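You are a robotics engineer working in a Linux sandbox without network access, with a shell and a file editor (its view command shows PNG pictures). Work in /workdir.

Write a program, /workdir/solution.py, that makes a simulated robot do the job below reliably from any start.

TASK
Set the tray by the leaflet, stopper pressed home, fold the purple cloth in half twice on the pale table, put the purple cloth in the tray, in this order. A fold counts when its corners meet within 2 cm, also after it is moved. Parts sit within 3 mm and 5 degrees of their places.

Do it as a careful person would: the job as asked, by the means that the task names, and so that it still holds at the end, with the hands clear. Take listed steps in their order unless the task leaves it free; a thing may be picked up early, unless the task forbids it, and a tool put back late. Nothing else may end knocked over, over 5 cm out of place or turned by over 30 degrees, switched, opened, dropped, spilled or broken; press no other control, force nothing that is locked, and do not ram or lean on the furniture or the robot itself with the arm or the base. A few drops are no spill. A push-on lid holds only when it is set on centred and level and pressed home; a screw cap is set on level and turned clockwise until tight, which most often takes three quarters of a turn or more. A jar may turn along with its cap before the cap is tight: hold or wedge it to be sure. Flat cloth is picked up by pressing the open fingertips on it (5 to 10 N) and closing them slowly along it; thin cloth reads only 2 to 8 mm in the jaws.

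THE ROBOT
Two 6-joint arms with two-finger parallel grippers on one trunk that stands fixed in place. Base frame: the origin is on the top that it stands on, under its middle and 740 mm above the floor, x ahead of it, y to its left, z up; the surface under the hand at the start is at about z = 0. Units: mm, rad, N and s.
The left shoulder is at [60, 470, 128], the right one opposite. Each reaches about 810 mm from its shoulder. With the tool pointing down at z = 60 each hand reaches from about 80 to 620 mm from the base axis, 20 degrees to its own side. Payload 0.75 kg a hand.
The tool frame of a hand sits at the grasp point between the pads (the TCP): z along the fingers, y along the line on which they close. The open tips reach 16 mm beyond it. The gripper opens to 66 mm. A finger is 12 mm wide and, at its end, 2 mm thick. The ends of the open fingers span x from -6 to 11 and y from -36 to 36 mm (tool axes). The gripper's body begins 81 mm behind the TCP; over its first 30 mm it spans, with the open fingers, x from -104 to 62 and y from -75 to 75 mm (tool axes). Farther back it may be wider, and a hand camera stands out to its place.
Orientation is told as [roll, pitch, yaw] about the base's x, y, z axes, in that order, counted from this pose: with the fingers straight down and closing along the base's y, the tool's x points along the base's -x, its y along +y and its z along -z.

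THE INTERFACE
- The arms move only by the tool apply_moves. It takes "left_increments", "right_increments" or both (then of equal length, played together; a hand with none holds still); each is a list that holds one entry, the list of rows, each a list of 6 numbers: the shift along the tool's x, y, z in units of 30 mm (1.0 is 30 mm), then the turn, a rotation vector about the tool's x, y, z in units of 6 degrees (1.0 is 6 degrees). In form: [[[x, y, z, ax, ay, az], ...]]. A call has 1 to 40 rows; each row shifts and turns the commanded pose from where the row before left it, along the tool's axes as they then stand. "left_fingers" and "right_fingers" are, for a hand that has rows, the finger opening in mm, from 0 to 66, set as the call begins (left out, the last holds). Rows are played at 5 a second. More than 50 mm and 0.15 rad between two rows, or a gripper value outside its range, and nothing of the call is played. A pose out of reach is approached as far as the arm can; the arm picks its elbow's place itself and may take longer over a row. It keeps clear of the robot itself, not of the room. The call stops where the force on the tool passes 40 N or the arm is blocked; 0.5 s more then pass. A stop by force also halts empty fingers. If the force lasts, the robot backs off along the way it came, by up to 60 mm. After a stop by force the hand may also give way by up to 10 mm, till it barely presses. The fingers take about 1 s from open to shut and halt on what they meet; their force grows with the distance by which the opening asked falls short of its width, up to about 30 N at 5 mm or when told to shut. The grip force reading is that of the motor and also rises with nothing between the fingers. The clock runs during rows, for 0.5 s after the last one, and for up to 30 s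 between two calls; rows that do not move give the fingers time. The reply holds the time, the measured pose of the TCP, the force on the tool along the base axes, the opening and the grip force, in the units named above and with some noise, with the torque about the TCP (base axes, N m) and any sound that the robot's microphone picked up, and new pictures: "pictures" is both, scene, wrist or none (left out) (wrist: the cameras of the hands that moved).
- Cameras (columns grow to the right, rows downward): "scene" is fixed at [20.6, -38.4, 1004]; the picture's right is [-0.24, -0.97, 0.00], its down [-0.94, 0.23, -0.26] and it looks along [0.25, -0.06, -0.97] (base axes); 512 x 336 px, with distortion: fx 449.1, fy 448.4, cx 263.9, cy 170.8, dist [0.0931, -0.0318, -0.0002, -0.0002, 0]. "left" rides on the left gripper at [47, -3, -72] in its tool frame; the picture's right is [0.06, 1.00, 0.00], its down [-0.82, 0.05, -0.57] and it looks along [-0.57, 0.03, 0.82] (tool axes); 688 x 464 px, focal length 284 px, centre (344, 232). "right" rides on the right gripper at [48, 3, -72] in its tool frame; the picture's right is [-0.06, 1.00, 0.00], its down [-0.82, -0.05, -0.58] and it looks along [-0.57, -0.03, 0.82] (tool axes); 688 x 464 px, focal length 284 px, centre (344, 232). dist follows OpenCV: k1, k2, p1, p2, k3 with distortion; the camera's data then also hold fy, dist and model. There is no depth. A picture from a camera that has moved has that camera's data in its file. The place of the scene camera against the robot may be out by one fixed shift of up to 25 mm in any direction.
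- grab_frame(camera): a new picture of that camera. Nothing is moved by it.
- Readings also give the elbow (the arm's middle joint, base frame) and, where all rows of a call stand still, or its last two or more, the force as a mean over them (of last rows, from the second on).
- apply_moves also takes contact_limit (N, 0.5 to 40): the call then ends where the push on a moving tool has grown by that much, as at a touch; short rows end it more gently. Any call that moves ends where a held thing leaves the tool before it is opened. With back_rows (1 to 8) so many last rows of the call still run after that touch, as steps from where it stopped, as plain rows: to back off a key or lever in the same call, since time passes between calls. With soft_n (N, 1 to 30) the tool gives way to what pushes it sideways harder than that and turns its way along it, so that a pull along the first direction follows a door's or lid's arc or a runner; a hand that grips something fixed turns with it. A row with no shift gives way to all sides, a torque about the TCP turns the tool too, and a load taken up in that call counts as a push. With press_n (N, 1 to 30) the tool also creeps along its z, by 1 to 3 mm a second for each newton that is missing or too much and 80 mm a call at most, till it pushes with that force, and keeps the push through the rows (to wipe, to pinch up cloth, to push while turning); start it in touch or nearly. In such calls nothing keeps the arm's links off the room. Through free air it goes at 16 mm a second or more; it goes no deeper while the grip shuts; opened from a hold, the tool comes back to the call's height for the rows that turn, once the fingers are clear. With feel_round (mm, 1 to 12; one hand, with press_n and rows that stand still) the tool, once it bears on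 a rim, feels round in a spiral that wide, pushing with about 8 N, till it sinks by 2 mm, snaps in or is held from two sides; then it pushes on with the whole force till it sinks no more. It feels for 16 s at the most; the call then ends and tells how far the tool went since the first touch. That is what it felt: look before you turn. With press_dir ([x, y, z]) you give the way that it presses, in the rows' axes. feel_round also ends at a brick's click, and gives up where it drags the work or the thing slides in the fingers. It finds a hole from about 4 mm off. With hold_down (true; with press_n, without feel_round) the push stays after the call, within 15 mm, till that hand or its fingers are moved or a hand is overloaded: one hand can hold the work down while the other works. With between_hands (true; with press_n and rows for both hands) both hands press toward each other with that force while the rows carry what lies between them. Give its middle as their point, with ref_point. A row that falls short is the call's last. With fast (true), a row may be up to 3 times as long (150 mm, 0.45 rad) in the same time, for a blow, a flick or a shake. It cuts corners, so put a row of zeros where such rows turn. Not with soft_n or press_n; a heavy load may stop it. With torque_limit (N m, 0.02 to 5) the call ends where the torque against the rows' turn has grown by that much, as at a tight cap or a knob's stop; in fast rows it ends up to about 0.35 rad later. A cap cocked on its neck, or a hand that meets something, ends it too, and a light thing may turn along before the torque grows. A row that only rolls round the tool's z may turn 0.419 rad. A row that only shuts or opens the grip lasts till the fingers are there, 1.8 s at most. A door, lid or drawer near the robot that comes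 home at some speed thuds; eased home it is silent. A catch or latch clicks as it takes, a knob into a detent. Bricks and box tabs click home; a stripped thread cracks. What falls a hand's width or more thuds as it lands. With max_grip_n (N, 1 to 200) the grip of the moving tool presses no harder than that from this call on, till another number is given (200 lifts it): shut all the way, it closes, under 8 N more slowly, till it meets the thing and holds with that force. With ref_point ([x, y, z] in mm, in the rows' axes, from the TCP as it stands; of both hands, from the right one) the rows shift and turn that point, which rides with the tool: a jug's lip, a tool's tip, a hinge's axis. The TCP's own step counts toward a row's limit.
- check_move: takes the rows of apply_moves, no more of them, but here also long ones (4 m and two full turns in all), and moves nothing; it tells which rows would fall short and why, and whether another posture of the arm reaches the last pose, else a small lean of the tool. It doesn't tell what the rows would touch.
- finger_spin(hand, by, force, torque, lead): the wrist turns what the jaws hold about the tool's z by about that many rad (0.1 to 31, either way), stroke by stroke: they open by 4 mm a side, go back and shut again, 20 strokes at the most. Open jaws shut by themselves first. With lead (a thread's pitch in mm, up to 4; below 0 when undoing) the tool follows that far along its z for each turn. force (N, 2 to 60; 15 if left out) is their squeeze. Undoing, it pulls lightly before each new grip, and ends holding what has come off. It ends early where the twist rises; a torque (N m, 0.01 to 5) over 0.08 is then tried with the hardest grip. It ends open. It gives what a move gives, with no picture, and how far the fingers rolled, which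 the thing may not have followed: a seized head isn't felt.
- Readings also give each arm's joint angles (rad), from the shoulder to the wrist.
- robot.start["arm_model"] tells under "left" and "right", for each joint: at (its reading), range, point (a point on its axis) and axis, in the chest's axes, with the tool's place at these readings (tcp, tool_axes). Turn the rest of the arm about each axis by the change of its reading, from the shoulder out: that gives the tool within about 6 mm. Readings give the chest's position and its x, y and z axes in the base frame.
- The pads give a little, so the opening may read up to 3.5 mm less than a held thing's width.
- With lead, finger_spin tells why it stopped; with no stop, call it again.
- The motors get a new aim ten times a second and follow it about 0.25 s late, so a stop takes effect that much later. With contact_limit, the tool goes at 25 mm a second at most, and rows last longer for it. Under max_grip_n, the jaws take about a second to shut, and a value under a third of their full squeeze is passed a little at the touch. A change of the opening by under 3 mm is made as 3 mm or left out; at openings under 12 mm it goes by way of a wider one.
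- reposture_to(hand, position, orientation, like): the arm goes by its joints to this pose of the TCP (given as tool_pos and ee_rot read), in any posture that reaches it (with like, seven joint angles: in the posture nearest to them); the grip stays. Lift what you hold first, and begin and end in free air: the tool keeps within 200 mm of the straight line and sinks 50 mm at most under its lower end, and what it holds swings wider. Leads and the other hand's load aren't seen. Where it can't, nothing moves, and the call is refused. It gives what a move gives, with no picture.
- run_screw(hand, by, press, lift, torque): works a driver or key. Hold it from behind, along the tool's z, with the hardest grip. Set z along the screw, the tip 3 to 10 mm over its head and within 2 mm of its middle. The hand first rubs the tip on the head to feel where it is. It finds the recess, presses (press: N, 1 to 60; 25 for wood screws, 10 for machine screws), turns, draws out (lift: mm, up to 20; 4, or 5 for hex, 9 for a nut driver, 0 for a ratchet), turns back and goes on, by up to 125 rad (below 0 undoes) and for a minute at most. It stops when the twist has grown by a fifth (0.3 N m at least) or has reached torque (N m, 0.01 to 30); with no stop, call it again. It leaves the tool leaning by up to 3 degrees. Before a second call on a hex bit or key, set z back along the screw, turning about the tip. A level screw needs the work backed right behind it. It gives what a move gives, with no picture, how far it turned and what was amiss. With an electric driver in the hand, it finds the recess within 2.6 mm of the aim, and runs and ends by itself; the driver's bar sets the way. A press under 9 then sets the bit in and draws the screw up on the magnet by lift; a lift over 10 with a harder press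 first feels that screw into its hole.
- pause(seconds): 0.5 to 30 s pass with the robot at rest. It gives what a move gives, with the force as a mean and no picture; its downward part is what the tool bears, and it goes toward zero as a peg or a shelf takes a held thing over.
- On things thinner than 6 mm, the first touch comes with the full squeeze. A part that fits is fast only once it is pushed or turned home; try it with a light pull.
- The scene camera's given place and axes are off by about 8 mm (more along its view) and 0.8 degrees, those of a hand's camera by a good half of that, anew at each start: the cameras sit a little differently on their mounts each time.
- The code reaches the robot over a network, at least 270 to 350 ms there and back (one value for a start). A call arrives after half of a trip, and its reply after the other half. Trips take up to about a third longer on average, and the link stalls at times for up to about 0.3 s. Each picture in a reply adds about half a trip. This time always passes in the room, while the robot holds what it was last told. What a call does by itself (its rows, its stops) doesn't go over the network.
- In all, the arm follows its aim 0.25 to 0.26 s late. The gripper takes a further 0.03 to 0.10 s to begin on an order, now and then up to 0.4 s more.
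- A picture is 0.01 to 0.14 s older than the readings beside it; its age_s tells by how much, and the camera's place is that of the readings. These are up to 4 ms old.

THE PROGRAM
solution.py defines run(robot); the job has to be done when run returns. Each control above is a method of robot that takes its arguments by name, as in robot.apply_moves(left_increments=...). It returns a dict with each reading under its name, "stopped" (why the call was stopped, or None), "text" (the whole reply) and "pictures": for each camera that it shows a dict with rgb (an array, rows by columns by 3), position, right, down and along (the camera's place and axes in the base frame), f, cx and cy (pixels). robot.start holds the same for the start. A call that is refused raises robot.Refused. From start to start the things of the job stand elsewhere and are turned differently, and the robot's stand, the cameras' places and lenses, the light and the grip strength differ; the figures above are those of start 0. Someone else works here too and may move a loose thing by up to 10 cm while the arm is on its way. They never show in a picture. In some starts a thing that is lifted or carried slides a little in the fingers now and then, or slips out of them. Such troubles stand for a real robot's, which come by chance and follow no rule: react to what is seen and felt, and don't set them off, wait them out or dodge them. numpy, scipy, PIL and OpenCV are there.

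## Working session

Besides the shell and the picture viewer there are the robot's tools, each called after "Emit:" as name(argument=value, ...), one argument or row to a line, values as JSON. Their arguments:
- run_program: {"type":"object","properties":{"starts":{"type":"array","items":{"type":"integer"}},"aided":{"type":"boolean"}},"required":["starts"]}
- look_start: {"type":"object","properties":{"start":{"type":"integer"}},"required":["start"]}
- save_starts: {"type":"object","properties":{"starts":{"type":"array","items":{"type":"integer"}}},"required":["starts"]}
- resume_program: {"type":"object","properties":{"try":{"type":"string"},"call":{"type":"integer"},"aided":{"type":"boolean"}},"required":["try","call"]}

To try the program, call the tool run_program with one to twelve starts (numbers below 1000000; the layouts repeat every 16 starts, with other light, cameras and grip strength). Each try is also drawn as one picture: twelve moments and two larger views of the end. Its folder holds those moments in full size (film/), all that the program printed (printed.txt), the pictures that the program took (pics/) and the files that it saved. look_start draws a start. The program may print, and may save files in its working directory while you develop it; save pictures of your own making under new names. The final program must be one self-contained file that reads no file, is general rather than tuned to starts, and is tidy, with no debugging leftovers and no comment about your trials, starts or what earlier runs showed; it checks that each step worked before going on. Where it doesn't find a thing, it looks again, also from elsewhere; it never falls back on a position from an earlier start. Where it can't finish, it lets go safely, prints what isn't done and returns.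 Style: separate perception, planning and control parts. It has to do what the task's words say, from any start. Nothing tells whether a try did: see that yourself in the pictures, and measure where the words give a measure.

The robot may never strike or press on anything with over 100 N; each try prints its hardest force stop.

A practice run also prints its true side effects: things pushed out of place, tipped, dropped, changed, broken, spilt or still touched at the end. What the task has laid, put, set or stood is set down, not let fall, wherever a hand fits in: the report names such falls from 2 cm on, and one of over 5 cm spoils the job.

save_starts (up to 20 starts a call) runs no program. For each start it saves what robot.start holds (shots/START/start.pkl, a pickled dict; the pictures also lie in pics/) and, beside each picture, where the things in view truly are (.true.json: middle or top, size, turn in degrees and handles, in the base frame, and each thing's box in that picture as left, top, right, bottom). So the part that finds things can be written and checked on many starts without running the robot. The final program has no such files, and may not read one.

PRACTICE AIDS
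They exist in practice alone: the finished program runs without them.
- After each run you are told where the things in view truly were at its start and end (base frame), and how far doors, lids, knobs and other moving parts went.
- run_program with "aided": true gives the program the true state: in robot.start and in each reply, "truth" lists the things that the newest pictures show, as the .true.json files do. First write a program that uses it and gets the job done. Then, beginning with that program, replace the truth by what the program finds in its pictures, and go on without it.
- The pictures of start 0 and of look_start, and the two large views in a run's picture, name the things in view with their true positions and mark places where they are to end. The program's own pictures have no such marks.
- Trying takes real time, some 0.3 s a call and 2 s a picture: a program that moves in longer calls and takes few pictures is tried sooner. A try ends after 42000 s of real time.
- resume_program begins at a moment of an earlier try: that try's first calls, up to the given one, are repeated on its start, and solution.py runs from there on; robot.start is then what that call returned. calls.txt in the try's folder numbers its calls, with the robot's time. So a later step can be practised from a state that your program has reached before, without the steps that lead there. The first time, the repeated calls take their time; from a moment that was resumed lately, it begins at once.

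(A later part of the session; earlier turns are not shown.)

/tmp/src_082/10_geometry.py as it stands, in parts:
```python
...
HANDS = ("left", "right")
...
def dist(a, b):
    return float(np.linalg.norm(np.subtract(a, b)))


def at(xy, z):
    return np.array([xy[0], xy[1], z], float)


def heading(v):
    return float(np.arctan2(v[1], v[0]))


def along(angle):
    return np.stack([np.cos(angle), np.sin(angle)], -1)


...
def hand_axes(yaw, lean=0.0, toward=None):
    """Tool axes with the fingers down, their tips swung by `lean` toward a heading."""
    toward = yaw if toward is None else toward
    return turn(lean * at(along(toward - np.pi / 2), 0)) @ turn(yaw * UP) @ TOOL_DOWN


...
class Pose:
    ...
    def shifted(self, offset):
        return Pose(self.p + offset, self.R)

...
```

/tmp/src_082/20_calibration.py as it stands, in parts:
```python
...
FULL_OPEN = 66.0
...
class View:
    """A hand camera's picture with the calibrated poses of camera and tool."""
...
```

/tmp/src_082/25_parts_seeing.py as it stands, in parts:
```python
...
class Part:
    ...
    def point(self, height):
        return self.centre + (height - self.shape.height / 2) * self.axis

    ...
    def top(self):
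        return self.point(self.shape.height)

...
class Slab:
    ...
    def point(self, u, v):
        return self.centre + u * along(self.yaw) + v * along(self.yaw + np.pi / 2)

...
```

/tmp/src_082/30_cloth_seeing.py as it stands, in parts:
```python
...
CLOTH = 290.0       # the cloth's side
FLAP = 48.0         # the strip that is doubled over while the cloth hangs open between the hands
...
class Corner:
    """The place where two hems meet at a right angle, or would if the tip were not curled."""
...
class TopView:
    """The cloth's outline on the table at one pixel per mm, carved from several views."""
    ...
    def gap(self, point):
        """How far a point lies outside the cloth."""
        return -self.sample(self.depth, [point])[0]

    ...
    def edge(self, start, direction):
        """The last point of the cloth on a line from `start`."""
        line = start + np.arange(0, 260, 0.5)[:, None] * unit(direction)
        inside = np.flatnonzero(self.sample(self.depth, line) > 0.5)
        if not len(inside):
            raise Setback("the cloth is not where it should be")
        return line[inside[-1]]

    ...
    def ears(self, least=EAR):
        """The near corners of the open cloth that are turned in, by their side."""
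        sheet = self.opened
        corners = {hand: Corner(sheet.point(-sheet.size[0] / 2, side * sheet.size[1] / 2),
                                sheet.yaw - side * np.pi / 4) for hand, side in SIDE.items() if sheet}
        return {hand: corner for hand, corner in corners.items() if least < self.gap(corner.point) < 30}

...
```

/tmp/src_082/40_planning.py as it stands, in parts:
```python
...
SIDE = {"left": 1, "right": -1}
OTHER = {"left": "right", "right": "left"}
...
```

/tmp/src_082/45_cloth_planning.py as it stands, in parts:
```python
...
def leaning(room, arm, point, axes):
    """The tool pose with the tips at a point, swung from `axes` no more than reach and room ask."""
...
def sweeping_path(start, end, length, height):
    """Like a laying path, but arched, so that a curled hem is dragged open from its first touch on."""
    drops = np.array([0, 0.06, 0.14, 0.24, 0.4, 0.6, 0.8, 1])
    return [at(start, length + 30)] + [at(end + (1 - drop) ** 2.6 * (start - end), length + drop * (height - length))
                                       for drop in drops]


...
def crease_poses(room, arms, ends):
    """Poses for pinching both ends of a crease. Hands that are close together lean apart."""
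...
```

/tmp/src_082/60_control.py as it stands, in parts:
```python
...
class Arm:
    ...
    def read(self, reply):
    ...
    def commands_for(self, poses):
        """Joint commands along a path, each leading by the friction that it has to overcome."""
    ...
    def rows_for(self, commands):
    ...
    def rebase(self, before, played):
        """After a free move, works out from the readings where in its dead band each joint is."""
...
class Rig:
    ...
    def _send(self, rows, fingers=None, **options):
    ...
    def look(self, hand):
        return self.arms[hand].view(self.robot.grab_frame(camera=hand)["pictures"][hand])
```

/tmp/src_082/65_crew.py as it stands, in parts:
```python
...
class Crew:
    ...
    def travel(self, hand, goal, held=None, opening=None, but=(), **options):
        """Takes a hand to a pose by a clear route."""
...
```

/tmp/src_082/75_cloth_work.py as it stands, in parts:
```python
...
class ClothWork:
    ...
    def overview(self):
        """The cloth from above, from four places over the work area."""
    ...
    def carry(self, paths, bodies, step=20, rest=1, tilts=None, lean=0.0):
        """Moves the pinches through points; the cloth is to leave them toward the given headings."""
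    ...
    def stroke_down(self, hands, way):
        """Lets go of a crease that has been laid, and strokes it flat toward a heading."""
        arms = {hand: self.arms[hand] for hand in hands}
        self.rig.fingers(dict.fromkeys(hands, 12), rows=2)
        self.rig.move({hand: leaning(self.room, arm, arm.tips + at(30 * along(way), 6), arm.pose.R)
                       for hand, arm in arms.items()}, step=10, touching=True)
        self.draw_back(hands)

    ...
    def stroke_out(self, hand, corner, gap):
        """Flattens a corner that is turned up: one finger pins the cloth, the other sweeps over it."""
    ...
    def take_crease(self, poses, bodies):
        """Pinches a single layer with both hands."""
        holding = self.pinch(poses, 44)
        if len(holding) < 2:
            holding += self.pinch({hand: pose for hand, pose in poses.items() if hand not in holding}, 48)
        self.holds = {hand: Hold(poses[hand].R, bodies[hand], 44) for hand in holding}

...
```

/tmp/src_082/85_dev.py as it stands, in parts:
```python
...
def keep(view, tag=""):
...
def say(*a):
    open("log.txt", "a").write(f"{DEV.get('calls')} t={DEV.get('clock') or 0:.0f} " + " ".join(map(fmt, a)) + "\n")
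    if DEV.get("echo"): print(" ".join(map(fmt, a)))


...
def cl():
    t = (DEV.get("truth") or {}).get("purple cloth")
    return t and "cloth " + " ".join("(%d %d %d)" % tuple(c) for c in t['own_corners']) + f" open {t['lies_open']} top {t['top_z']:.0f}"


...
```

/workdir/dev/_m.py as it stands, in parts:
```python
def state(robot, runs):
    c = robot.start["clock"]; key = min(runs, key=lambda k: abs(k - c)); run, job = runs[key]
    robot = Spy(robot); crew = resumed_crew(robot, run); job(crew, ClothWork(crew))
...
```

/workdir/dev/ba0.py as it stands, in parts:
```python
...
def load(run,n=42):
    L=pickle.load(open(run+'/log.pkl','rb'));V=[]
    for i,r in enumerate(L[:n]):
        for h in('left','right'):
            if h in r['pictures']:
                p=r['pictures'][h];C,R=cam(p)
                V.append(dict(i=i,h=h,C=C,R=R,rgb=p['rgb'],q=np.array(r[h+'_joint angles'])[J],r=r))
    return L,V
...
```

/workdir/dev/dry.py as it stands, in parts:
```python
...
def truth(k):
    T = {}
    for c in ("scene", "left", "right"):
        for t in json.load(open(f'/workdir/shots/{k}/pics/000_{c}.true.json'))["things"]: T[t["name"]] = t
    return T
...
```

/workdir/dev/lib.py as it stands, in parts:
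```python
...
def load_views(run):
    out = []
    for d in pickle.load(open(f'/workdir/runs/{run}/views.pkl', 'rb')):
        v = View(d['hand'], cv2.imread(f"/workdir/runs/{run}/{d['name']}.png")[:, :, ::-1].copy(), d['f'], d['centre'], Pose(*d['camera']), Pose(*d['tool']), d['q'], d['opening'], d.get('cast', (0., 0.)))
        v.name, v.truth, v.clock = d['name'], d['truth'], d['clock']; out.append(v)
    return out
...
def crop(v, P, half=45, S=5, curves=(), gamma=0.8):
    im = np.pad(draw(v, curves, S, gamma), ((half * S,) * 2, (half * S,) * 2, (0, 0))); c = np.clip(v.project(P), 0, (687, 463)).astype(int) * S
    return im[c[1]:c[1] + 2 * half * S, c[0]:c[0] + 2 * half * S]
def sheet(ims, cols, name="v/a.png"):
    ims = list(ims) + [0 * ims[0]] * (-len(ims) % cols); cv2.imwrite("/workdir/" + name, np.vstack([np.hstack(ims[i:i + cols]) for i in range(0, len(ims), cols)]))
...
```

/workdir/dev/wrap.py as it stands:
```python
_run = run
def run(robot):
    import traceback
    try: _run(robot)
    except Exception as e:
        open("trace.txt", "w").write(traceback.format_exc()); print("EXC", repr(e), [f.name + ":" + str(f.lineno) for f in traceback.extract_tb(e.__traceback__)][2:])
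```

View /workdir/v/a.png

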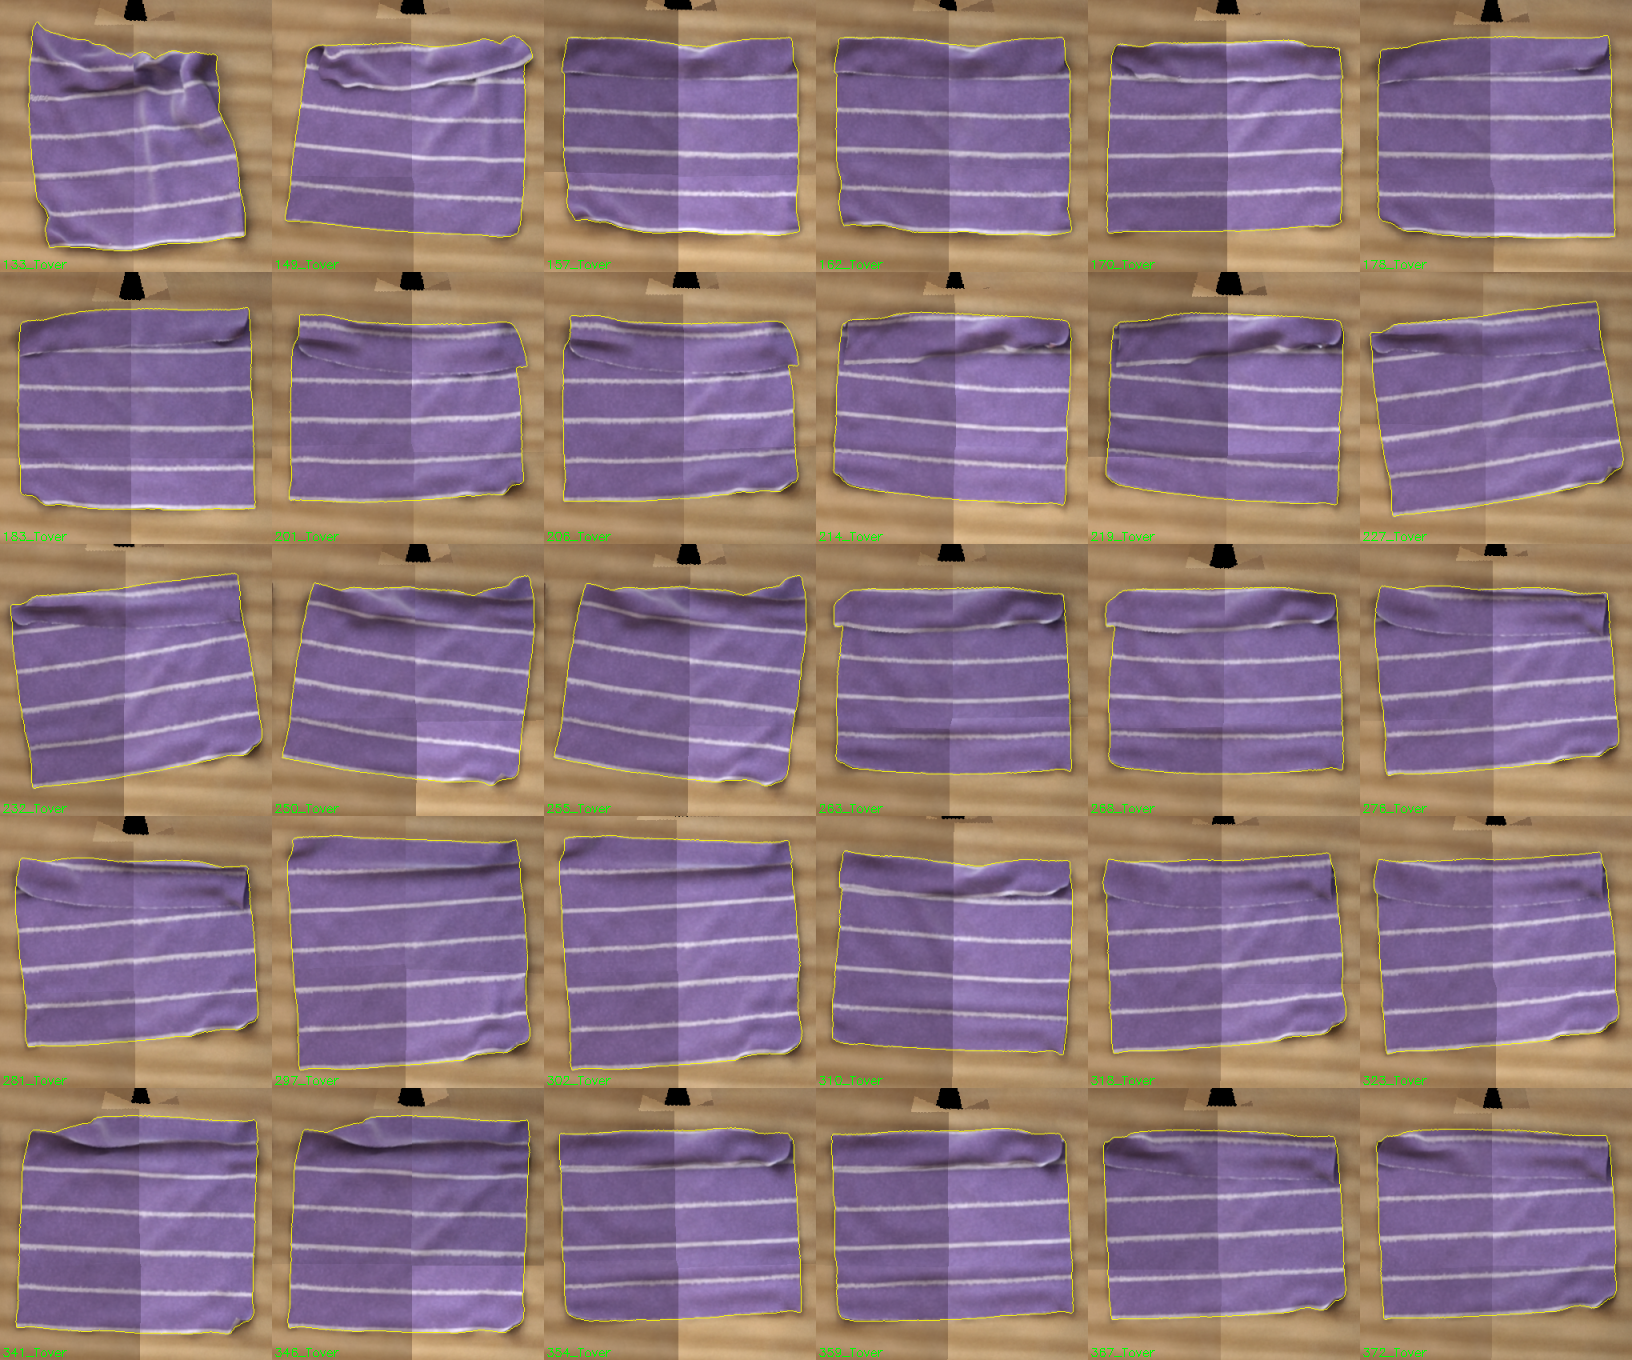

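```bash
cd /workdir; ls runs/082_start99 | sed 's/^d[0-9]*_//' | sort | uniq -c | sort -rn | head -20; ls runs/082_start99/pics | head -5; ls runs/082_start99/pics | wc -l; cat make.py; du -sh runs
```

```text
    148 over_right.png
    148 over_left.png
    118 look_right.png
     93 aim.png
     85 look_left.png
     74 Tover.png
     45 Tline.png
     36 survey_right.png
     36 survey_left.png
     33 hover_right.png
     33 hover_left.png
     33 Tends.png
     26 Tpair.png
     18 Tfirst.png
      6 held_right.png
      4 held_left.png
      4 check_right.png
      2 check_left.png
      1 views.pkl
      1 solution.py
000_left.json
000_left.png
000_right.json
000_right.png
000_scene.json
1322
"""usage: make.py light|final"""
import sys, glob, re, py_compile
final = sys.argv[1] == "final"
files = [f for f in sorted(glob.glob('/workdir/src/*.py')) if not (final and '/8' in f[12:])]
text = "".join(open(f).read().rstrip("\n") + "\n\n\n" for f in files)
out = []
for line in text.split("\n"):
    if line.rstrip().endswith("#D"):
        if final: continue
        line = re.sub(r'keep\(self\.rig\.look\([^)]*\), "\w+"\)', 'pass', line)
        line = re.sub(r'; rest > 1 and scene\(.*\)', '', line)
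    out.append(line)
text = re.sub(r"\n{4,}", "\n\n\n", "\n".join(out)).rstrip("\n") + "\n"
if not final: text += open('/workdir/dev/wrap.py').read()
open('/workdir/solution.py', 'w').write(text); py_compile.compile('/workdir/solution.py', doraise=True)
print(len(text.split("\n")), "lines")
18G	runs
```

```bash
cd /workdir; df -h . | tail -1; python3 - <<'E'
exec(open('dev/lib.py').read())
def lv(run, lo, hi):
    out=[]
    for d in pickle.load(open(f'/workdir/runs/{run}/views.pkl','rb')):
        n=int(d['name'][1:].split('_')[0])
        if lo<=n<=hi:
            v = View(d['hand'], cv2.imread(f"/workdir/runs/{run}/{d['name']}.png")[:, :, ::-1].copy(), d['f'], d['centre'], Pose(*d['camera']), Pose(*d['tool']), d['q'], d['opening'], d.get('cast', (0., 0.))); v.name=d['name']; out.append(v)
    return out
ims=[]
for n,side in ((281,-1),(302,-1),(323,-1),(346,-1),(268,1),(359,1)):
    vs=lv('082_start99',n-4,n-1); top=TopView(vs); sh=top.opened
    P=at(sh.point(-sh.size[0]/2+20, side*(sh.size[1]/2-20)),2)
    for v in vs:
        if v.hand==('right' if side<0 else 'left') and v is not vs[2] and v is not vs[3]: ims.append(crop(v,P,40,5))
    w=[v for v in lv('082_start99',n+1,n+4) if 'look' in v.name]
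    ims.append(crop(w[0],P,100,2) if w else 0*ims[0])
sheet(ims,4)
E
```

```text
/dev/vda        252G   19G   63G  24% /
```

View /workdir/v/a.png

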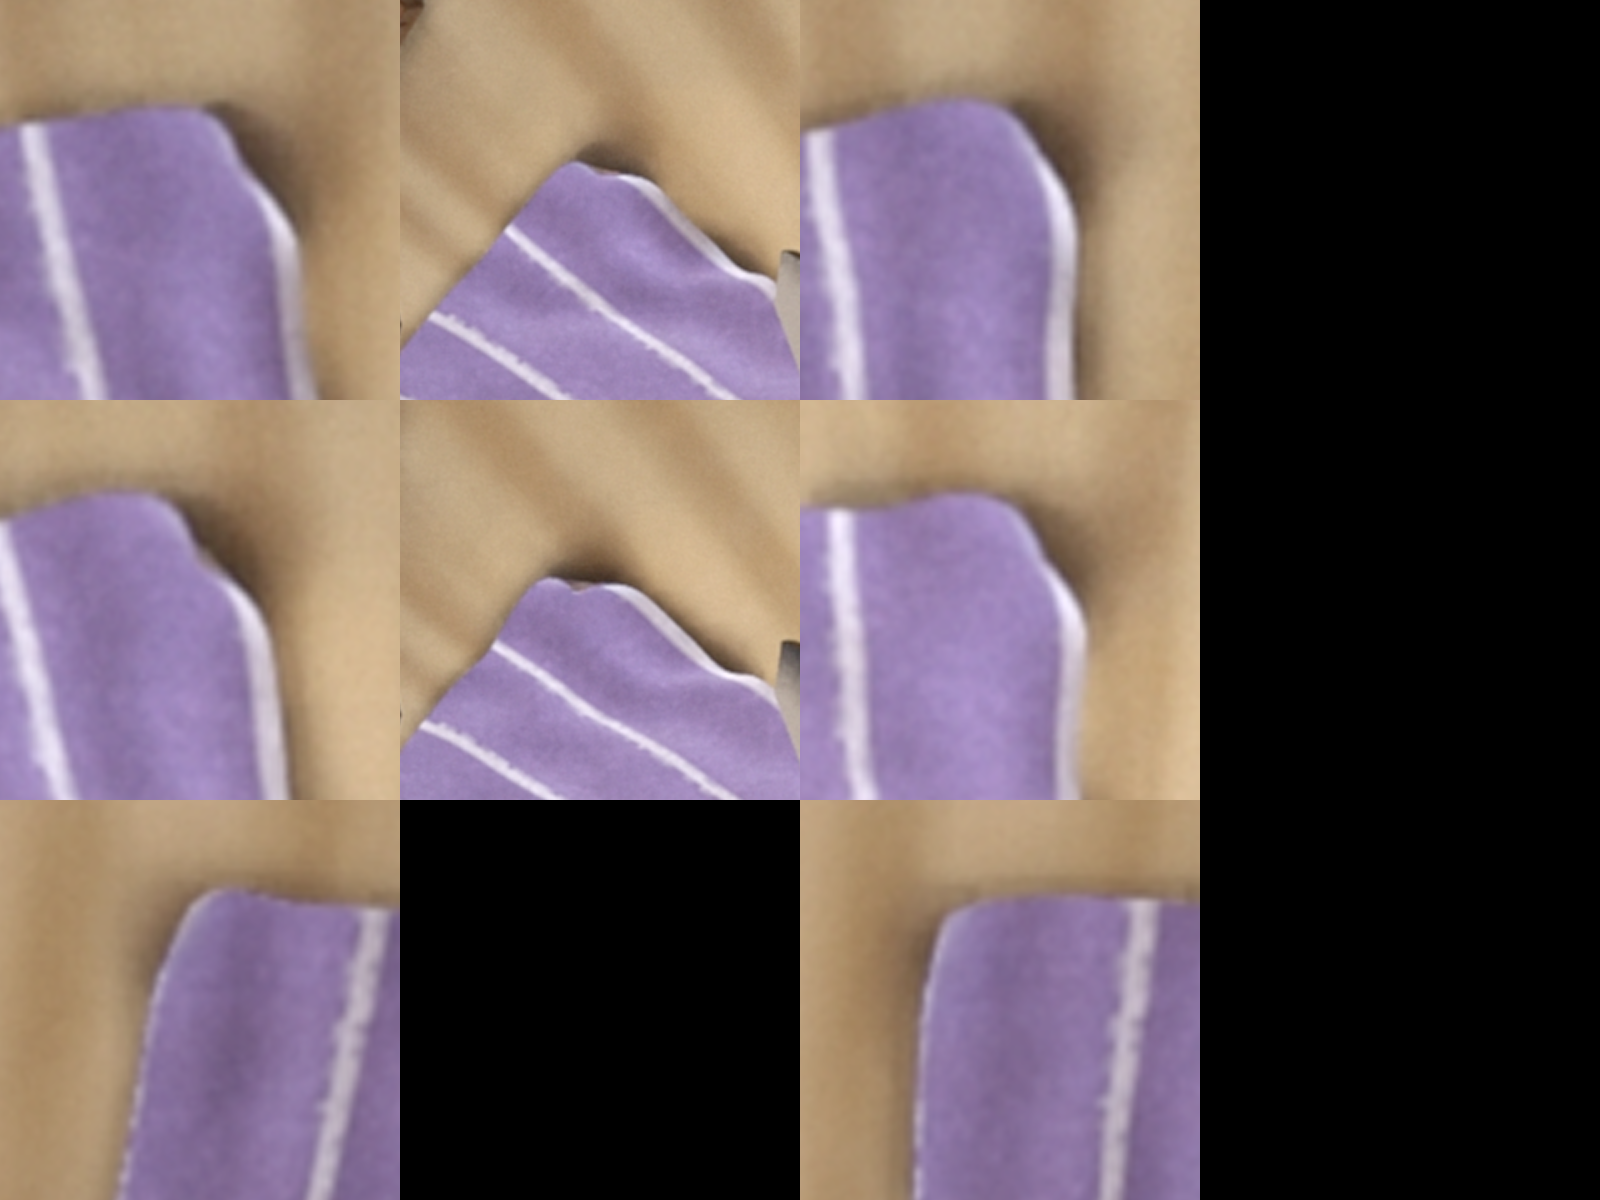

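```bash
cd /workdir; ls runs | sed 's/_start.*//' | uniq -c | awk '$1>2{printf "%s(%s) ",$2,$1}'
```

```text
003(3) 026(6) 027(4) 028(4) 029(5) 030(6) 033(8) 040(8) 041(6) 042(8) 048(10) 056(8) 059(8) 064(8) 082(8) 
```

```bash
cd /workdir; cat dev/x1.py; cat build.sh; cat dev/wrap.py; sed -n '/^class Rig/,$p' src/60_control.py; grep -n -E "opened|laid|stroked|SPREAD" runs/082_start102/log.txt | sed -n 5,12p
```

```text
def state(robot, runs):
    c = robot.start["clock"]; key = min(runs, key=lambda k: abs(k - c)); run, job = runs[key]
    robot = Spy(robot); crew = resumed_crew(robot, run); job(crew, ClothWork(crew))
def nextvar(V):
    f = "/workdir/dev/counter"; k = int(open(f).read()); open(f, "w").write(str(k + 1)); say("VARIANT", k, V[k % len(V)]); return V[k % len(V)]
#!/bin/sh
# usage: build.sh dev/main.py  (dev build)
cd /workdir; cat src/[0-8]*.py "$1" dev/wrap.py > solution.py; python3 -m py_compile solution.py
_run = run
def run(robot):
    import traceback
    try: _run(robot)
    except Exception as e:
        open("trace.txt", "w").write(traceback.format_exc()); print("EXC", repr(e), [f.name + ":" + str(f.lineno) for f in traceback.extract_tb(e.__traceback__)][2:])
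class Rig:
    """Moves the arms along paths of true tool poses and takes their pictures."""

    MAX_ROWS = 40

    def __init__(self, robot):
        self.robot = robot
        self.arms = {hand: Arm(hand, robot.start) for hand in HANDS}
        self.reply = robot.start
        self.sounds = []

    def _sample(self, paths, step):
        """Cuts the hands' paths into rows that are played together."""
        poses = {hand: [] for hand in paths}
        last = {hand: self.arms[hand].pose for hand in paths}
        for k in range(max(map(len, paths.values()))):
            goals = {hand: path[min(k, len(path) - 1)] for hand, path in paths.items()}
            count = int(np.ceil(max(
                max(dist(last[hand].p, goal.p) / step,
                    between(self.arms[hand], last[hand], goal, 1)[1] / 0.125, 0.1)
                for hand, goal in goals.items())))
            for hand, goal in goals.items():
                poses[hand] += [between(self.arms[hand], last[hand], goal, (i + 1) / count)[0]
                                for i in range(count)]
            last = goals
        return poses

    def _keep_apart(self, poses):
        """Refuses rows that would bring the hands together."""
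        count = len(next(iter(poses.values())))
        tracks = [[arm.pose] + poses.get(hand, [arm.pose] * count) for hand, arm in self.arms.items()]
        gaps = [cdist(left.apply(HAND_BODY), right.apply(HAND_BODY)).min() for left, right in zip(*tracks)]
        if min(gaps) < min(12, gaps[0] - 4):
            raise Setback("the hands would meet")

    def _within_row_limits(self, commands):
        """Splits the rows that the allowance for friction has made too long."""
        result = {hand: [self.arms[hand].command] for hand in commands}
        for row in zip(*commands.values()):
            parts = 1
            for hand, command in zip(commands, row):
                chain = self.arms[hand].chain
                step = chain.forward(result[hand][-1]).inverse() @ chain.forward(command)
                size = max(np.linalg.norm(step.p) / 48, np.linalg.norm(turn_vector(step.R)) / 0.145)
                parts = max(parts, int(np.ceil(size)))
            for hand, command in zip(commands, row):
                result[hand] += list(np.linspace(result[hand][-1], command, parts + 1)[1:])
        return {hand: list_[1:] for hand, list_ in result.items()}

    def _send(self, rows, fingers=None, **options):
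        for hand in rows:
            options[hand + "_increments"] = [rows[hand]]
            if fingers and hand in fingers:
                options[hand + "_fingers"] = float(fingers[hand])
                self.arms[hand].shut = fingers[hand] == 0
        self.reply = self.robot.apply_moves(**options)
        for arm in self.arms.values():
            arm.read(self.reply)
        self.sounds += [line for line in self.reply["text"].splitlines() if "heard" in line]
        return self.reply["stopped"] or ("out of reach" if "out of reach" in self.reply["text"]
                                         else None)

    def _back_up(self, starts, poses):
        """Goes back some rows along paths on which an arm has been blocked."""
        ways = {}
        for hand, path in poses.items():
            here, path = self.arms[hand].pose.apply(HAND_BODY), [starts[hand]] + path
            row = np.argmin([np.abs(pose.apply(HAND_BODY) - here).max() for pose in path])
            ways[hand] = path[row::-1][:12]
        self.move(ways, touching=True, parting=True)

    def move(self, paths, step=35.0, rest=1, touching=False, fingers=None, parting=False, **options):
        """Plays a path (a pose or a list of poses) per hand.

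        A move that is meant to touch returns why it stopped, if it did; any other must not stop.
        """
        paths = {hand: path if isinstance(path, list) else [path] for hand, path in paths.items()}
        starts, poses = {hand: self.arms[hand].pose for hand in paths}, self._sample(paths, step)
        if not parting:
            self._keep_apart(poses)
        commands = {hand: self.arms[hand].commands_for(poses[hand]) for hand in poses}
        commands = {hand: list_ + list_[-1:] * rest
                    for hand, list_ in self._within_row_limits(commands).items()}
        for first in range(0, len(next(iter(commands.values()))), self.MAX_ROWS):
            part = {hand: list_[first:first + self.MAX_ROWS] for hand, list_ in commands.items()}
            before = {hand: self.arms[hand].q for hand in part}
            stop = self._send({hand: self.arms[hand].rows_for(part[hand]) for hand in part},
                              fingers, **options)
            for hand in part:
                arm = self.arms[hand]
                arm.goal, arm.command = paths[hand][-1], part[hand][-1]
                if stop or not touching:
                    arm.rebase(before[hand], None if stop else part[hand][:len(part[hand]) - rest])
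            if stop and not touching:
                if "blocked" in stop:
                    self._back_up(starts, poses)
                raise Setback(f"a move was cut short: {stop}")
            if stop:
                return stop
        return None

    def settle(self, goals, tolerance=0.8, tries=4):
        """Nudges the hands until they are where they should be."""
        for _ in range(tries):
            off = {hand: goal for hand, goal in goals.items()
                   if dist(self.arms[hand].pose.p, goal.p) > tolerance}
            if not off:
                return
            self.move(off)

    def fingers(self, openings, rows=3, **options):
        return self._send({hand: [[0.0] * 6] * rows for hand in openings}, openings, **options)

    def press(self, hand, force, rows=15):
        """Pushes along the fingers with a force, for a few seconds."""
        self._send({hand: [[0.0] * 6] * rows}, press_n=force)
        self.arms[hand].rebase(None, None)

    def picture(self, hand):
        """The view that came with the last reply."""
        return self.arms[hand].view(self.reply["pictures"][hand])

    def look(self, hand):
        return self.arms[hand].view(self.robot.grab_frame(camera=hand)["pictures"][hand])


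125:342 t=931 opened [338 20.4] [207 260] -15.9 0.54 [26.7 33 13.4 15.9] 11.1 17.6 2.52
126:342 t=931 SPREAD 1 left [330 166] True 91 None
144:374 t=1050 laid 0 [391 138 6.6] None
146:380 t=1062 opened [310 3.6] [234 291] 6.58 0.611 [17.6 1.8 20.7 8.0] 1.86 8.79 2.68
151:391 t=1080 stroked None
153:394 t=1087 opened [310 3.7] [234 290] 6.58 0.609 [17.4 1.5 19.5 7.8] 2.35 9.23 2.4
159:407 t=1126 laid 0 [392 139 5.0] None
161:413 t=1143 opened [310 6.2] [235 290] -1.86 0.761 [4.3 24.0 2.4 -1.5] 2.05 2.83 2.82
```

```bash
cd /workdir; cat > dev/ears.py <<'E'
import sys,glob,re,numpy as np
# true near corners in the frame of the fitted rectangle: (in from near hem, in from side hem, z)
for d in sorted(glob.glob(f'/workdir/runs/{sys.argv[1]}*')):
    out='== '+d.split('/')[-1]; c=None
    for l in open(d+'/log.txt'):
        w=l.split()
        if len(w)<3: continue
        if w[2]=='overview': c=np.array([[int(v) for v in m] for m in re.findall(r'\((-?\d+) (-?\d+) (-?\d+)\)',l)])
        if w[2]=='SPREAD': out+='\n'
        if w[2]=='stroked': out+=' s'
        if w[2]=='NOTE': out+=' <'+' '.join(w[3:])+'>'
        if w[2]=='laid' and w[3]=='0': out+=' |'
        if w[2]=='opened' and c is not None and len(c):
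            br=[[float(x) for x in b.split()] for b in re.findall(r'\[([-\d. ]+)\]',l)]; yaw,sup=map(float,l.split(']')[2].split()[:2]); a=np.radians(yaw)
            if br[1][0]<195 or sup<.45: c=None; continue
            R=np.array([[np.cos(a),np.sin(a)],[-np.sin(a),np.cos(a)]]); loc=(c[:,:2]-br[0])@R.T
            far=len(sys.argv)>2
            for k in np.argsort(loc[:,0])[:4 if far else 2]:
                side=np.sign(loc[k,1]); f=loc[k,0]>0; gap=br[2][(0 if side>0 else 3) if f else (1 if side>0 else 2)]
                if gap>9 or far: out+=f" {'F' if f else ''}{'LR'[int(side<0)]}{k}:g{gap:.0f}({br[1][0]/2-abs(loc[k,0]):.0f},{br[1][1]/2-abs(loc[k,1]):.0f},z{c[k,2]})"
            c=None
    print(re.sub(r'\n+','\n',out))
E
python3 dev/ears.py 064; python3 dev/ears.py 059
```

```text
== 064_start69
== 064_start81
 | | L1:g10(8,3,z11) s
 | | L1:g10(10,-0,z12) s
 |
 | R3:g14(7,4,z1) s R3:g14(9,3,z1) | L1:g17(18,7,z10) s L1:g18(19,2,z10) | | L1:g14(15,1,z13) s L1:g14(14,2,z12)
== 064_start84
 | L3:g48(54,-1,z17)

== 064_start87
 | R0:g10(3,8,z1) s R0:g12(0,11,z1) | R1:g11(7,2,z1) s R1:g14(7,3,z1) | | R1:g21(19,16,z1) s R1:g23(21,17,z1)
 | R1:g21(21,14,z1) s R1:g21(22,11,z1) | L3:g9(12,9,z4) | R1:g24(25,9,z1) s R1:g20(24,8,z1)
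 | L1:g12(20,15,z13) s L1:g10(14,9,z16) | R3:g16(8,7,z1) s R3:g16(8,6,z1) | L1:g12(16,12,z16) s L1:g12(16,10,z16)
== 064_start89
== 064_start90
 | | R3:g12(6,5,z11) s R3:g10(4,5,z9) |
 | | R3:g14(11,9,z10) s R3:g12(8,4,z9)
 | R3:g13(11,8,z8) s R3:g11(7,2,z9) | | R3:g16(14,1,z10) s R3:g15(13,1,z10)
== 064_start92
 | |
 | R3:g19(21,13,z23) s |
 | L0:g15(17,-8,z13) s R3:g12(15,5,z8) | L1:g17(20,1,z10) s L1:g15(19,-1,z8) | R3:g14(18,11,z1) s R3:g10(14,8,z1) | L1:g11(8,5,z13) s | R3:g12(13,11,z1) s R3:g9(12,8,z1)
== 064_start95
 | L3:g10(9,-2,z5) s L3:g11(11,-2,z5) |
 |
 | L1:g36(35,22,z1) | L0:g21(17,13,z18) R3:g30(37,44,z11)
== 059_start38

== 059_start46
 | |
 | | R1:g27(41,26,z1) s R1:g28(41,28,z1) R1:g28(41,29,z1) s R1:g30(43,27,z1)
== 059_start64
 | L3:g32(23,26,z33) | R1:g10(7,5,z1) s

== 059_start66
 | L1:g29(36,20,z19) s L1:g18(15,6,z20) | R3:g9(4,2,z10)
 | | L1:g11(4,9,z14) s
 |
== 059_start67
 | R1:g12(13,-6,z1) s R1:g13(15,-6,z1) | | | L3:g10(7,-6,z1) s L3:g10(8,-5,z1)

== 059_start69
== 059_start72
 |
 | R1:g11(4,9,z9) s | L3:g15(17,15,z1) s L3:g16(18,15,z1) | R1:g10(4,6,z11) | L3:g13(19,11,z1) s L3:g15(21,10,z1)
 | L3:g17(22,13,z1) s L3:g16(23,10,z1) L3:g16(21,10,z1) s L3:g16(25,10,z1) L3:g17(25,10,z1) s L3:g17(24,10,z1)
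 | R1:g10(-2,12,z10) s R1:g12(-2,16,z5) | L3:g12(12,-3,z1) s L3:g10(9,-1,z1) | R1:g10(2,10,z9) s R1:g11(2,10,z7)
== 059_start75
 | |
 | R3:g11(5,-1,z5) s R3:g12(7,-2,z6) | L1:g19(13,1,z19) s L1:g11(5,-3,z15) | |
```

```bash
cd /workdir
cat > dev/x11.py <<'E'
def shake(w, amps, axis=(1, 0, 0), hold=1):
    rig = w.rig
    cmds = {h: a.commands_for([a.pose.shifted(np.array(axis) * s) for s in amps for _ in range(hold)] + [a.pose] * 6) for h, a in rig.arms.items()}
    stop = rig._send({h: rig.arms[h].rows_for(c) for h, c in cmds.items()}, fast=True)
    for h, a in rig.arms.items(): a.command = cmds[h][-1]; a.rebase(None, None)
    say("shaken", stop, [a.opening for a in rig.arms.values()], rig.arms["left"].tips, cl())
def grab(w, top, far=False):
    sh = top.opened; ends = {}
    for hand, side in SIDE.items():
        out = along(sh.yaw + side * np.pi / 2); ends[hand] = top.edge(sh.point((FLAP - sh.size[0] / 2) * (-1 if far else 1), 0), out) - 10 * out
    poses = crease_poses(w.room, w.arms, ends)
    for hand, pose in poses.items(): w.crew.travel(hand, pose.shifted((0, SIDE[hand] * 110, 90)), opening=FULL_OPEN)
    w.take_crease(poses, {hand: heading(ends[OTHER[hand]] - ends[hand]) for hand in HANDS})
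    return dist(*ends.values()) - 2
def both(w, pts, width, step=20, rest=1):
    w.carry({h: [p + (0, s * width / 2, 0) for p in pts] for h, s in SIDE.items()}, {h: -s * np.pi / 2 for h, s in SIDE.items()}, step, rest)
def sideview(w, hand, xy, yaws):
    for yaw in yaws:
        try: keep(w.crew.look(hand, leaning(w.room, w.arms[hand], at(xy - 45 * along(yaw), 22), hand_axes(yaw, 0.3, yaw)), opening=FULL_OPEN), "side")
        except Setback as e: say("no side", e)
def ear_points(top, far):
    sh = top.opened; f = 1 if far else -1
    return {hand: Corner(sh.point(f * sh.size[0] / 2, side * sh.size[1] / 2), sh.yaw + np.arctan2(-side, -f)) for hand, side in SIDE.items()}
def job(crew, w):
    x, y = w.centre
    top = w.overview(); top.opened
    sideview(w, "right", ear_points(top, 0)["right"].point, (0.2, 0.8, 1.5))
    width = grab(w, top)
    both(w, [at((240, y), 70), at((x, y), 310)], width, 20, 10); say("hung", w.arms["left"].tips, w.arms["right"].tips, cl())
    shake(w, [40, -40, 40, -40, 30, -25, 20, -15, 10, -5])
    shake(w, [65, -65, 65, -65, 55, -45, 35, -25, 15, -8])
    both(w, sweeping_path(np.array([x + 150, y]), np.array([x - 130, y]), CLOTH - 42, 8) + [at((x - 148, y), 6)], width, 15); say("laid", 0)
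    w.stroke_down(HANDS, np.pi)
    top = w.overview(); top.opened
    for hand, c in ear_points(top, 1).items():
        if top.gap(c.point) > 8: w.stroke_out(hand, c, top.gap(c.point))
    top = w.overview(); top.opened
def run(robot):
    state(robot, {1062: ("082_start102", job)})
E
cat dev/x1.py dev/x11.py > dev/_m.py; ./build.sh dev/_m.py; sed -n '/^def hand_axes/,/^$/p' src/10_geometry.py; sed -n '/def look(/,/^$/p' src/65_crew.py; sed -n '/def commands_for/,/def view/p' src/60_control.py
```

```text
def hand_axes(yaw, lean=0.0, toward=None):
    """Tool axes with the fingers down, their tips swung by `lean` toward a heading."""
    toward = yaw if toward is None else toward
    return turn(lean * at(along(toward - np.pi / 2), 0)) @ turn(yaw * UP) @ TOOL_DOWN

    def look(self, hand, pose, **options):
        self.travel(hand, pose, pictures="wrist", rest=2, **options)
        keep(self.rig.picture(hand), "look")  #D
        return self.rig.picture(hand)

    def commands_for(self, poses):
        """Joint commands along a path, each leading by the friction that it has to overcome."""
        commands, drag, last = [], self.drag.copy(), self.q.copy()
        for pose in poses:
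            q = self.joints_for(pose)
            if q is None or self.chain.margin(q) < 0.0 or self.margin(pose) < -0.05:
                raise Setback(f"the {self.name} hand cannot reach {np.round(pose.p)}")
            moves = np.abs(q - last) > 0.0007
            drag[moves], last[moves] = np.sign(q - last)[moves], q[moves]
            commands.append(self.command_for(q, drag))
        return commands

    def rows_for(self, commands):
        rows, last = [], self.chain.forward(self.command)
        for command in commands:
            pose = self.chain.forward(command)
            step = last.inverse() @ pose
            rows.append([*map(float, step.p / 30), *map(float, turn_vector(step.R) / np.radians(6))])
            last = pose
        return rows

    def rebase(self, before, played):
        """After a free move, works out from the readings where in its dead band each joint is."""
        if played:
            change = played[-1] - played[max(len(played) - 3, 0)] if len(played) > 2 else 0 * before
            moved = self.q - before
            sag, friction = self.lag(self.q)
            lag = (played[-1] - self.q - sag) / friction
            sliding = (np.abs(moved) > np.where(lag * moved > 0, 0.0015, 0.004)) & (change * moved >= 0)
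            self.drag = np.where(sliding, np.sign(moved), np.clip(lag, -1, 1))
        else:
            self.drag = np.zeros(6)
        self.command = self.command_for(self.q, self.drag)

    def view(self, picture):
```

Emit:
resume_program(
  try="082_start102",
  call=380,
  aided=true,
)

```text
start 102: the program ran to its end; ended at 1169 s after 39 calls; force stops 0; side effects: none; picture: runs/083_start102/film.png
truly, at the start (base frame, mm): compress tray middle [289.0, -338.0, 11.0], turned -94.0 degrees; teal flask middle [332.0, 104.0, 36.0], turned 133.0 degrees; dipping bowl middle [149.0, 269.0, 25.0], turned 61.0 degrees; cork stopper middle [290.0, 248.0, 21.0], turned -93.0 degrees; purple cloth middle [324.0, -19.0, 17.0], its own corners [[377.0, -7.0, 3.0], [376.0, -104.0, 1.0], [297.0, 26.0, 27.0], [298.0, 79.0, 4.0]], 25% lying open; pale table top [285.0, -60.0, 0.0], turned -90.0 degrees; tray top [293.0, -294.0, 8.0], turned -94.0 degrees; small board middle [280.0, 248.0, 10.0], turned -93.0 degrees; leaflet middle [578.0, -62.0, 133.0], turned -89.0 degrees; yellow t-shirt middle [273.0, 445.0, 35.0], its own corners (two of the hem, then the upper outer ends) [[212.0, 443.0, 2.0], [270.0, 448.0, 1.0], [307.0, 352.0, 1.0], [230.0, 516.0, 1.0]], the middle of its top edge [357.0, 431.0, 2.0], 19% lying open
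truly, at the end (base frame, mm): compress tray middle [290.0, -338.0, 11.0], turned -94.0 degrees; teal flask middle [335.0, -444.0, 44.0], turned -4.0 degrees; dipping bowl middle [238.0, -437.0, 29.0], turned -10.0 degrees; cork stopper middle [335.0, -444.0, 81.0], turned 164.0 degrees; purple cloth middle [187.0, 10.0, 4.0], its own corners [[329.0, -134.0, 2.0], [95.0, -120.0, 1.0], [80.0, 146.0, 1.0], [309.0, 149.0, 21.0]], 83% lying open; pale table top [285.0, -60.0, 0.0], turned -90.0 degrees; tray top [293.0, -293.0, 8.0], turned -94.0 degrees; small board middle [279.0, 249.0, 10.0], turned -93.0 degrees; leaflet middle [578.0, -62.0, 133.0], turned -89.0 degrees; yellow t-shirt middle [273.0, 445.0, 35.0], its own corners (two of the hem, then the upper outer ends) [[212.0, 443.0, 2.0], [270.0, 448.0, 1.0], [307.0, 352.0, 1.0], [230.0, 516.0, 1.0]], the middle of its top edge [357.0, 431.0, 2.0], 19% lying open
```

```bash
cd /workdir; grep -v holding runs/083_start102/log.txt | cut -c1-220; python3 - <<'E'
exec(open('dev/lib.py').read())
vs=load_views('083_start102'); ims=[]
for v in vs:
    if 'side' in v.name:
        c=np.array(v.truth['purple cloth']['own_corners']); P=c[np.argmin(c[:,0]+c[:,1])]; ims.append(crop(v,P,100,2,[P[None]]))
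    if 'stroked' in v.name:
        c=np.array(v.truth['purple cloth']['own_corners']); P=c[3]; ims.append(crop(v,P,100,2,[P[None]]))
for f in sorted(glob.glob('runs/083_start102/d*Tover*')):
    H=200; im=cv2.imread(f); m=np.argwhere((im[20:,30:]==(0,255,255)).all(-1))+(20,30); c=((m.max(0)+m.min(0))//2)
    ims.append(np.pad(im,((H,H),(H,H),(0,0)))[c[0]:c[0]+2*H,c[1]:c[1]+2*H])
sheet(ims,4)
E
```

```text
2 t=1067 overview cloth (419 -128 1) (231 -135 1) (171 134 6) (409 120 14) open 0.77 top 31
2 t=1067 opened [310 3.7] [234 290] 6.43 0.603 [17.8 1.7 20.8 7.7] 1.79 8.89 2.32
14 t=1105 pinch (left right) 44 (([0.9 -0.4 1.0] 12.6) ([0.0 0.9 1.2] 6.8)) 8 (4.6 2.2) (1.9 2.2)
15 t=1112 hung [274 140 321] [273 -133 318] cloth (266 -133 89) (273 -138 304) (271 145 278) (292 131 132) open 0.08 top 335
16 t=1116 shaken None (1.9 2.2) [273 139 319] cloth (266 -135 86) (273 -138 303) (266 144 278) (291 131 129) open 0.09 top 333
17 t=1121 shaken None (1.9 2.2) [274 141 316] cloth (277 -131 79) (276 -138 297) (268 146 275) (292 138 124) open 0.09 top 330
19 t=1132 laid 0
25 t=1144 overview cloth (329 -134 2) (95 -120 1) (80 146 1) (291 135 15) open 0.84 top 23
25 t=1144 opened [205 8.4] [250 292] 2.15 0.823 [23.4 8.0 12.4 2.1] 3.23 3.62 2.62
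31 t=1156 stroke 30.5 [-33 -37 2.4] [3.6 -8.2 -0.2]
32 t=1157 stroke 42.5 [-28.2 -33 2.4] [4.4 -7.3 1.2]
33 t=1159 stroke 53.5 [-25.3 -29.0 2.3] [5.2 -8.6 0.7]
34 t=1160 stroke 66 [-22.1 -25.9 1.8] [2.6 -8.1 10.7]
36 t=1161 stroked cloth (329 -134 2) (95 -120 1) (80 146 1) (309 149 21) open 0.83 top 23
39 t=1168 overview cloth (329 -134 2) (95 -120 1) (80 146 1) (309 149 21) open 0.83 top 23
39 t=1168 opened [204 8.4] [249 291] 2.58 0.817 [18.9 8.2 13.1 2.1] 4.19 3.37 3.27
```

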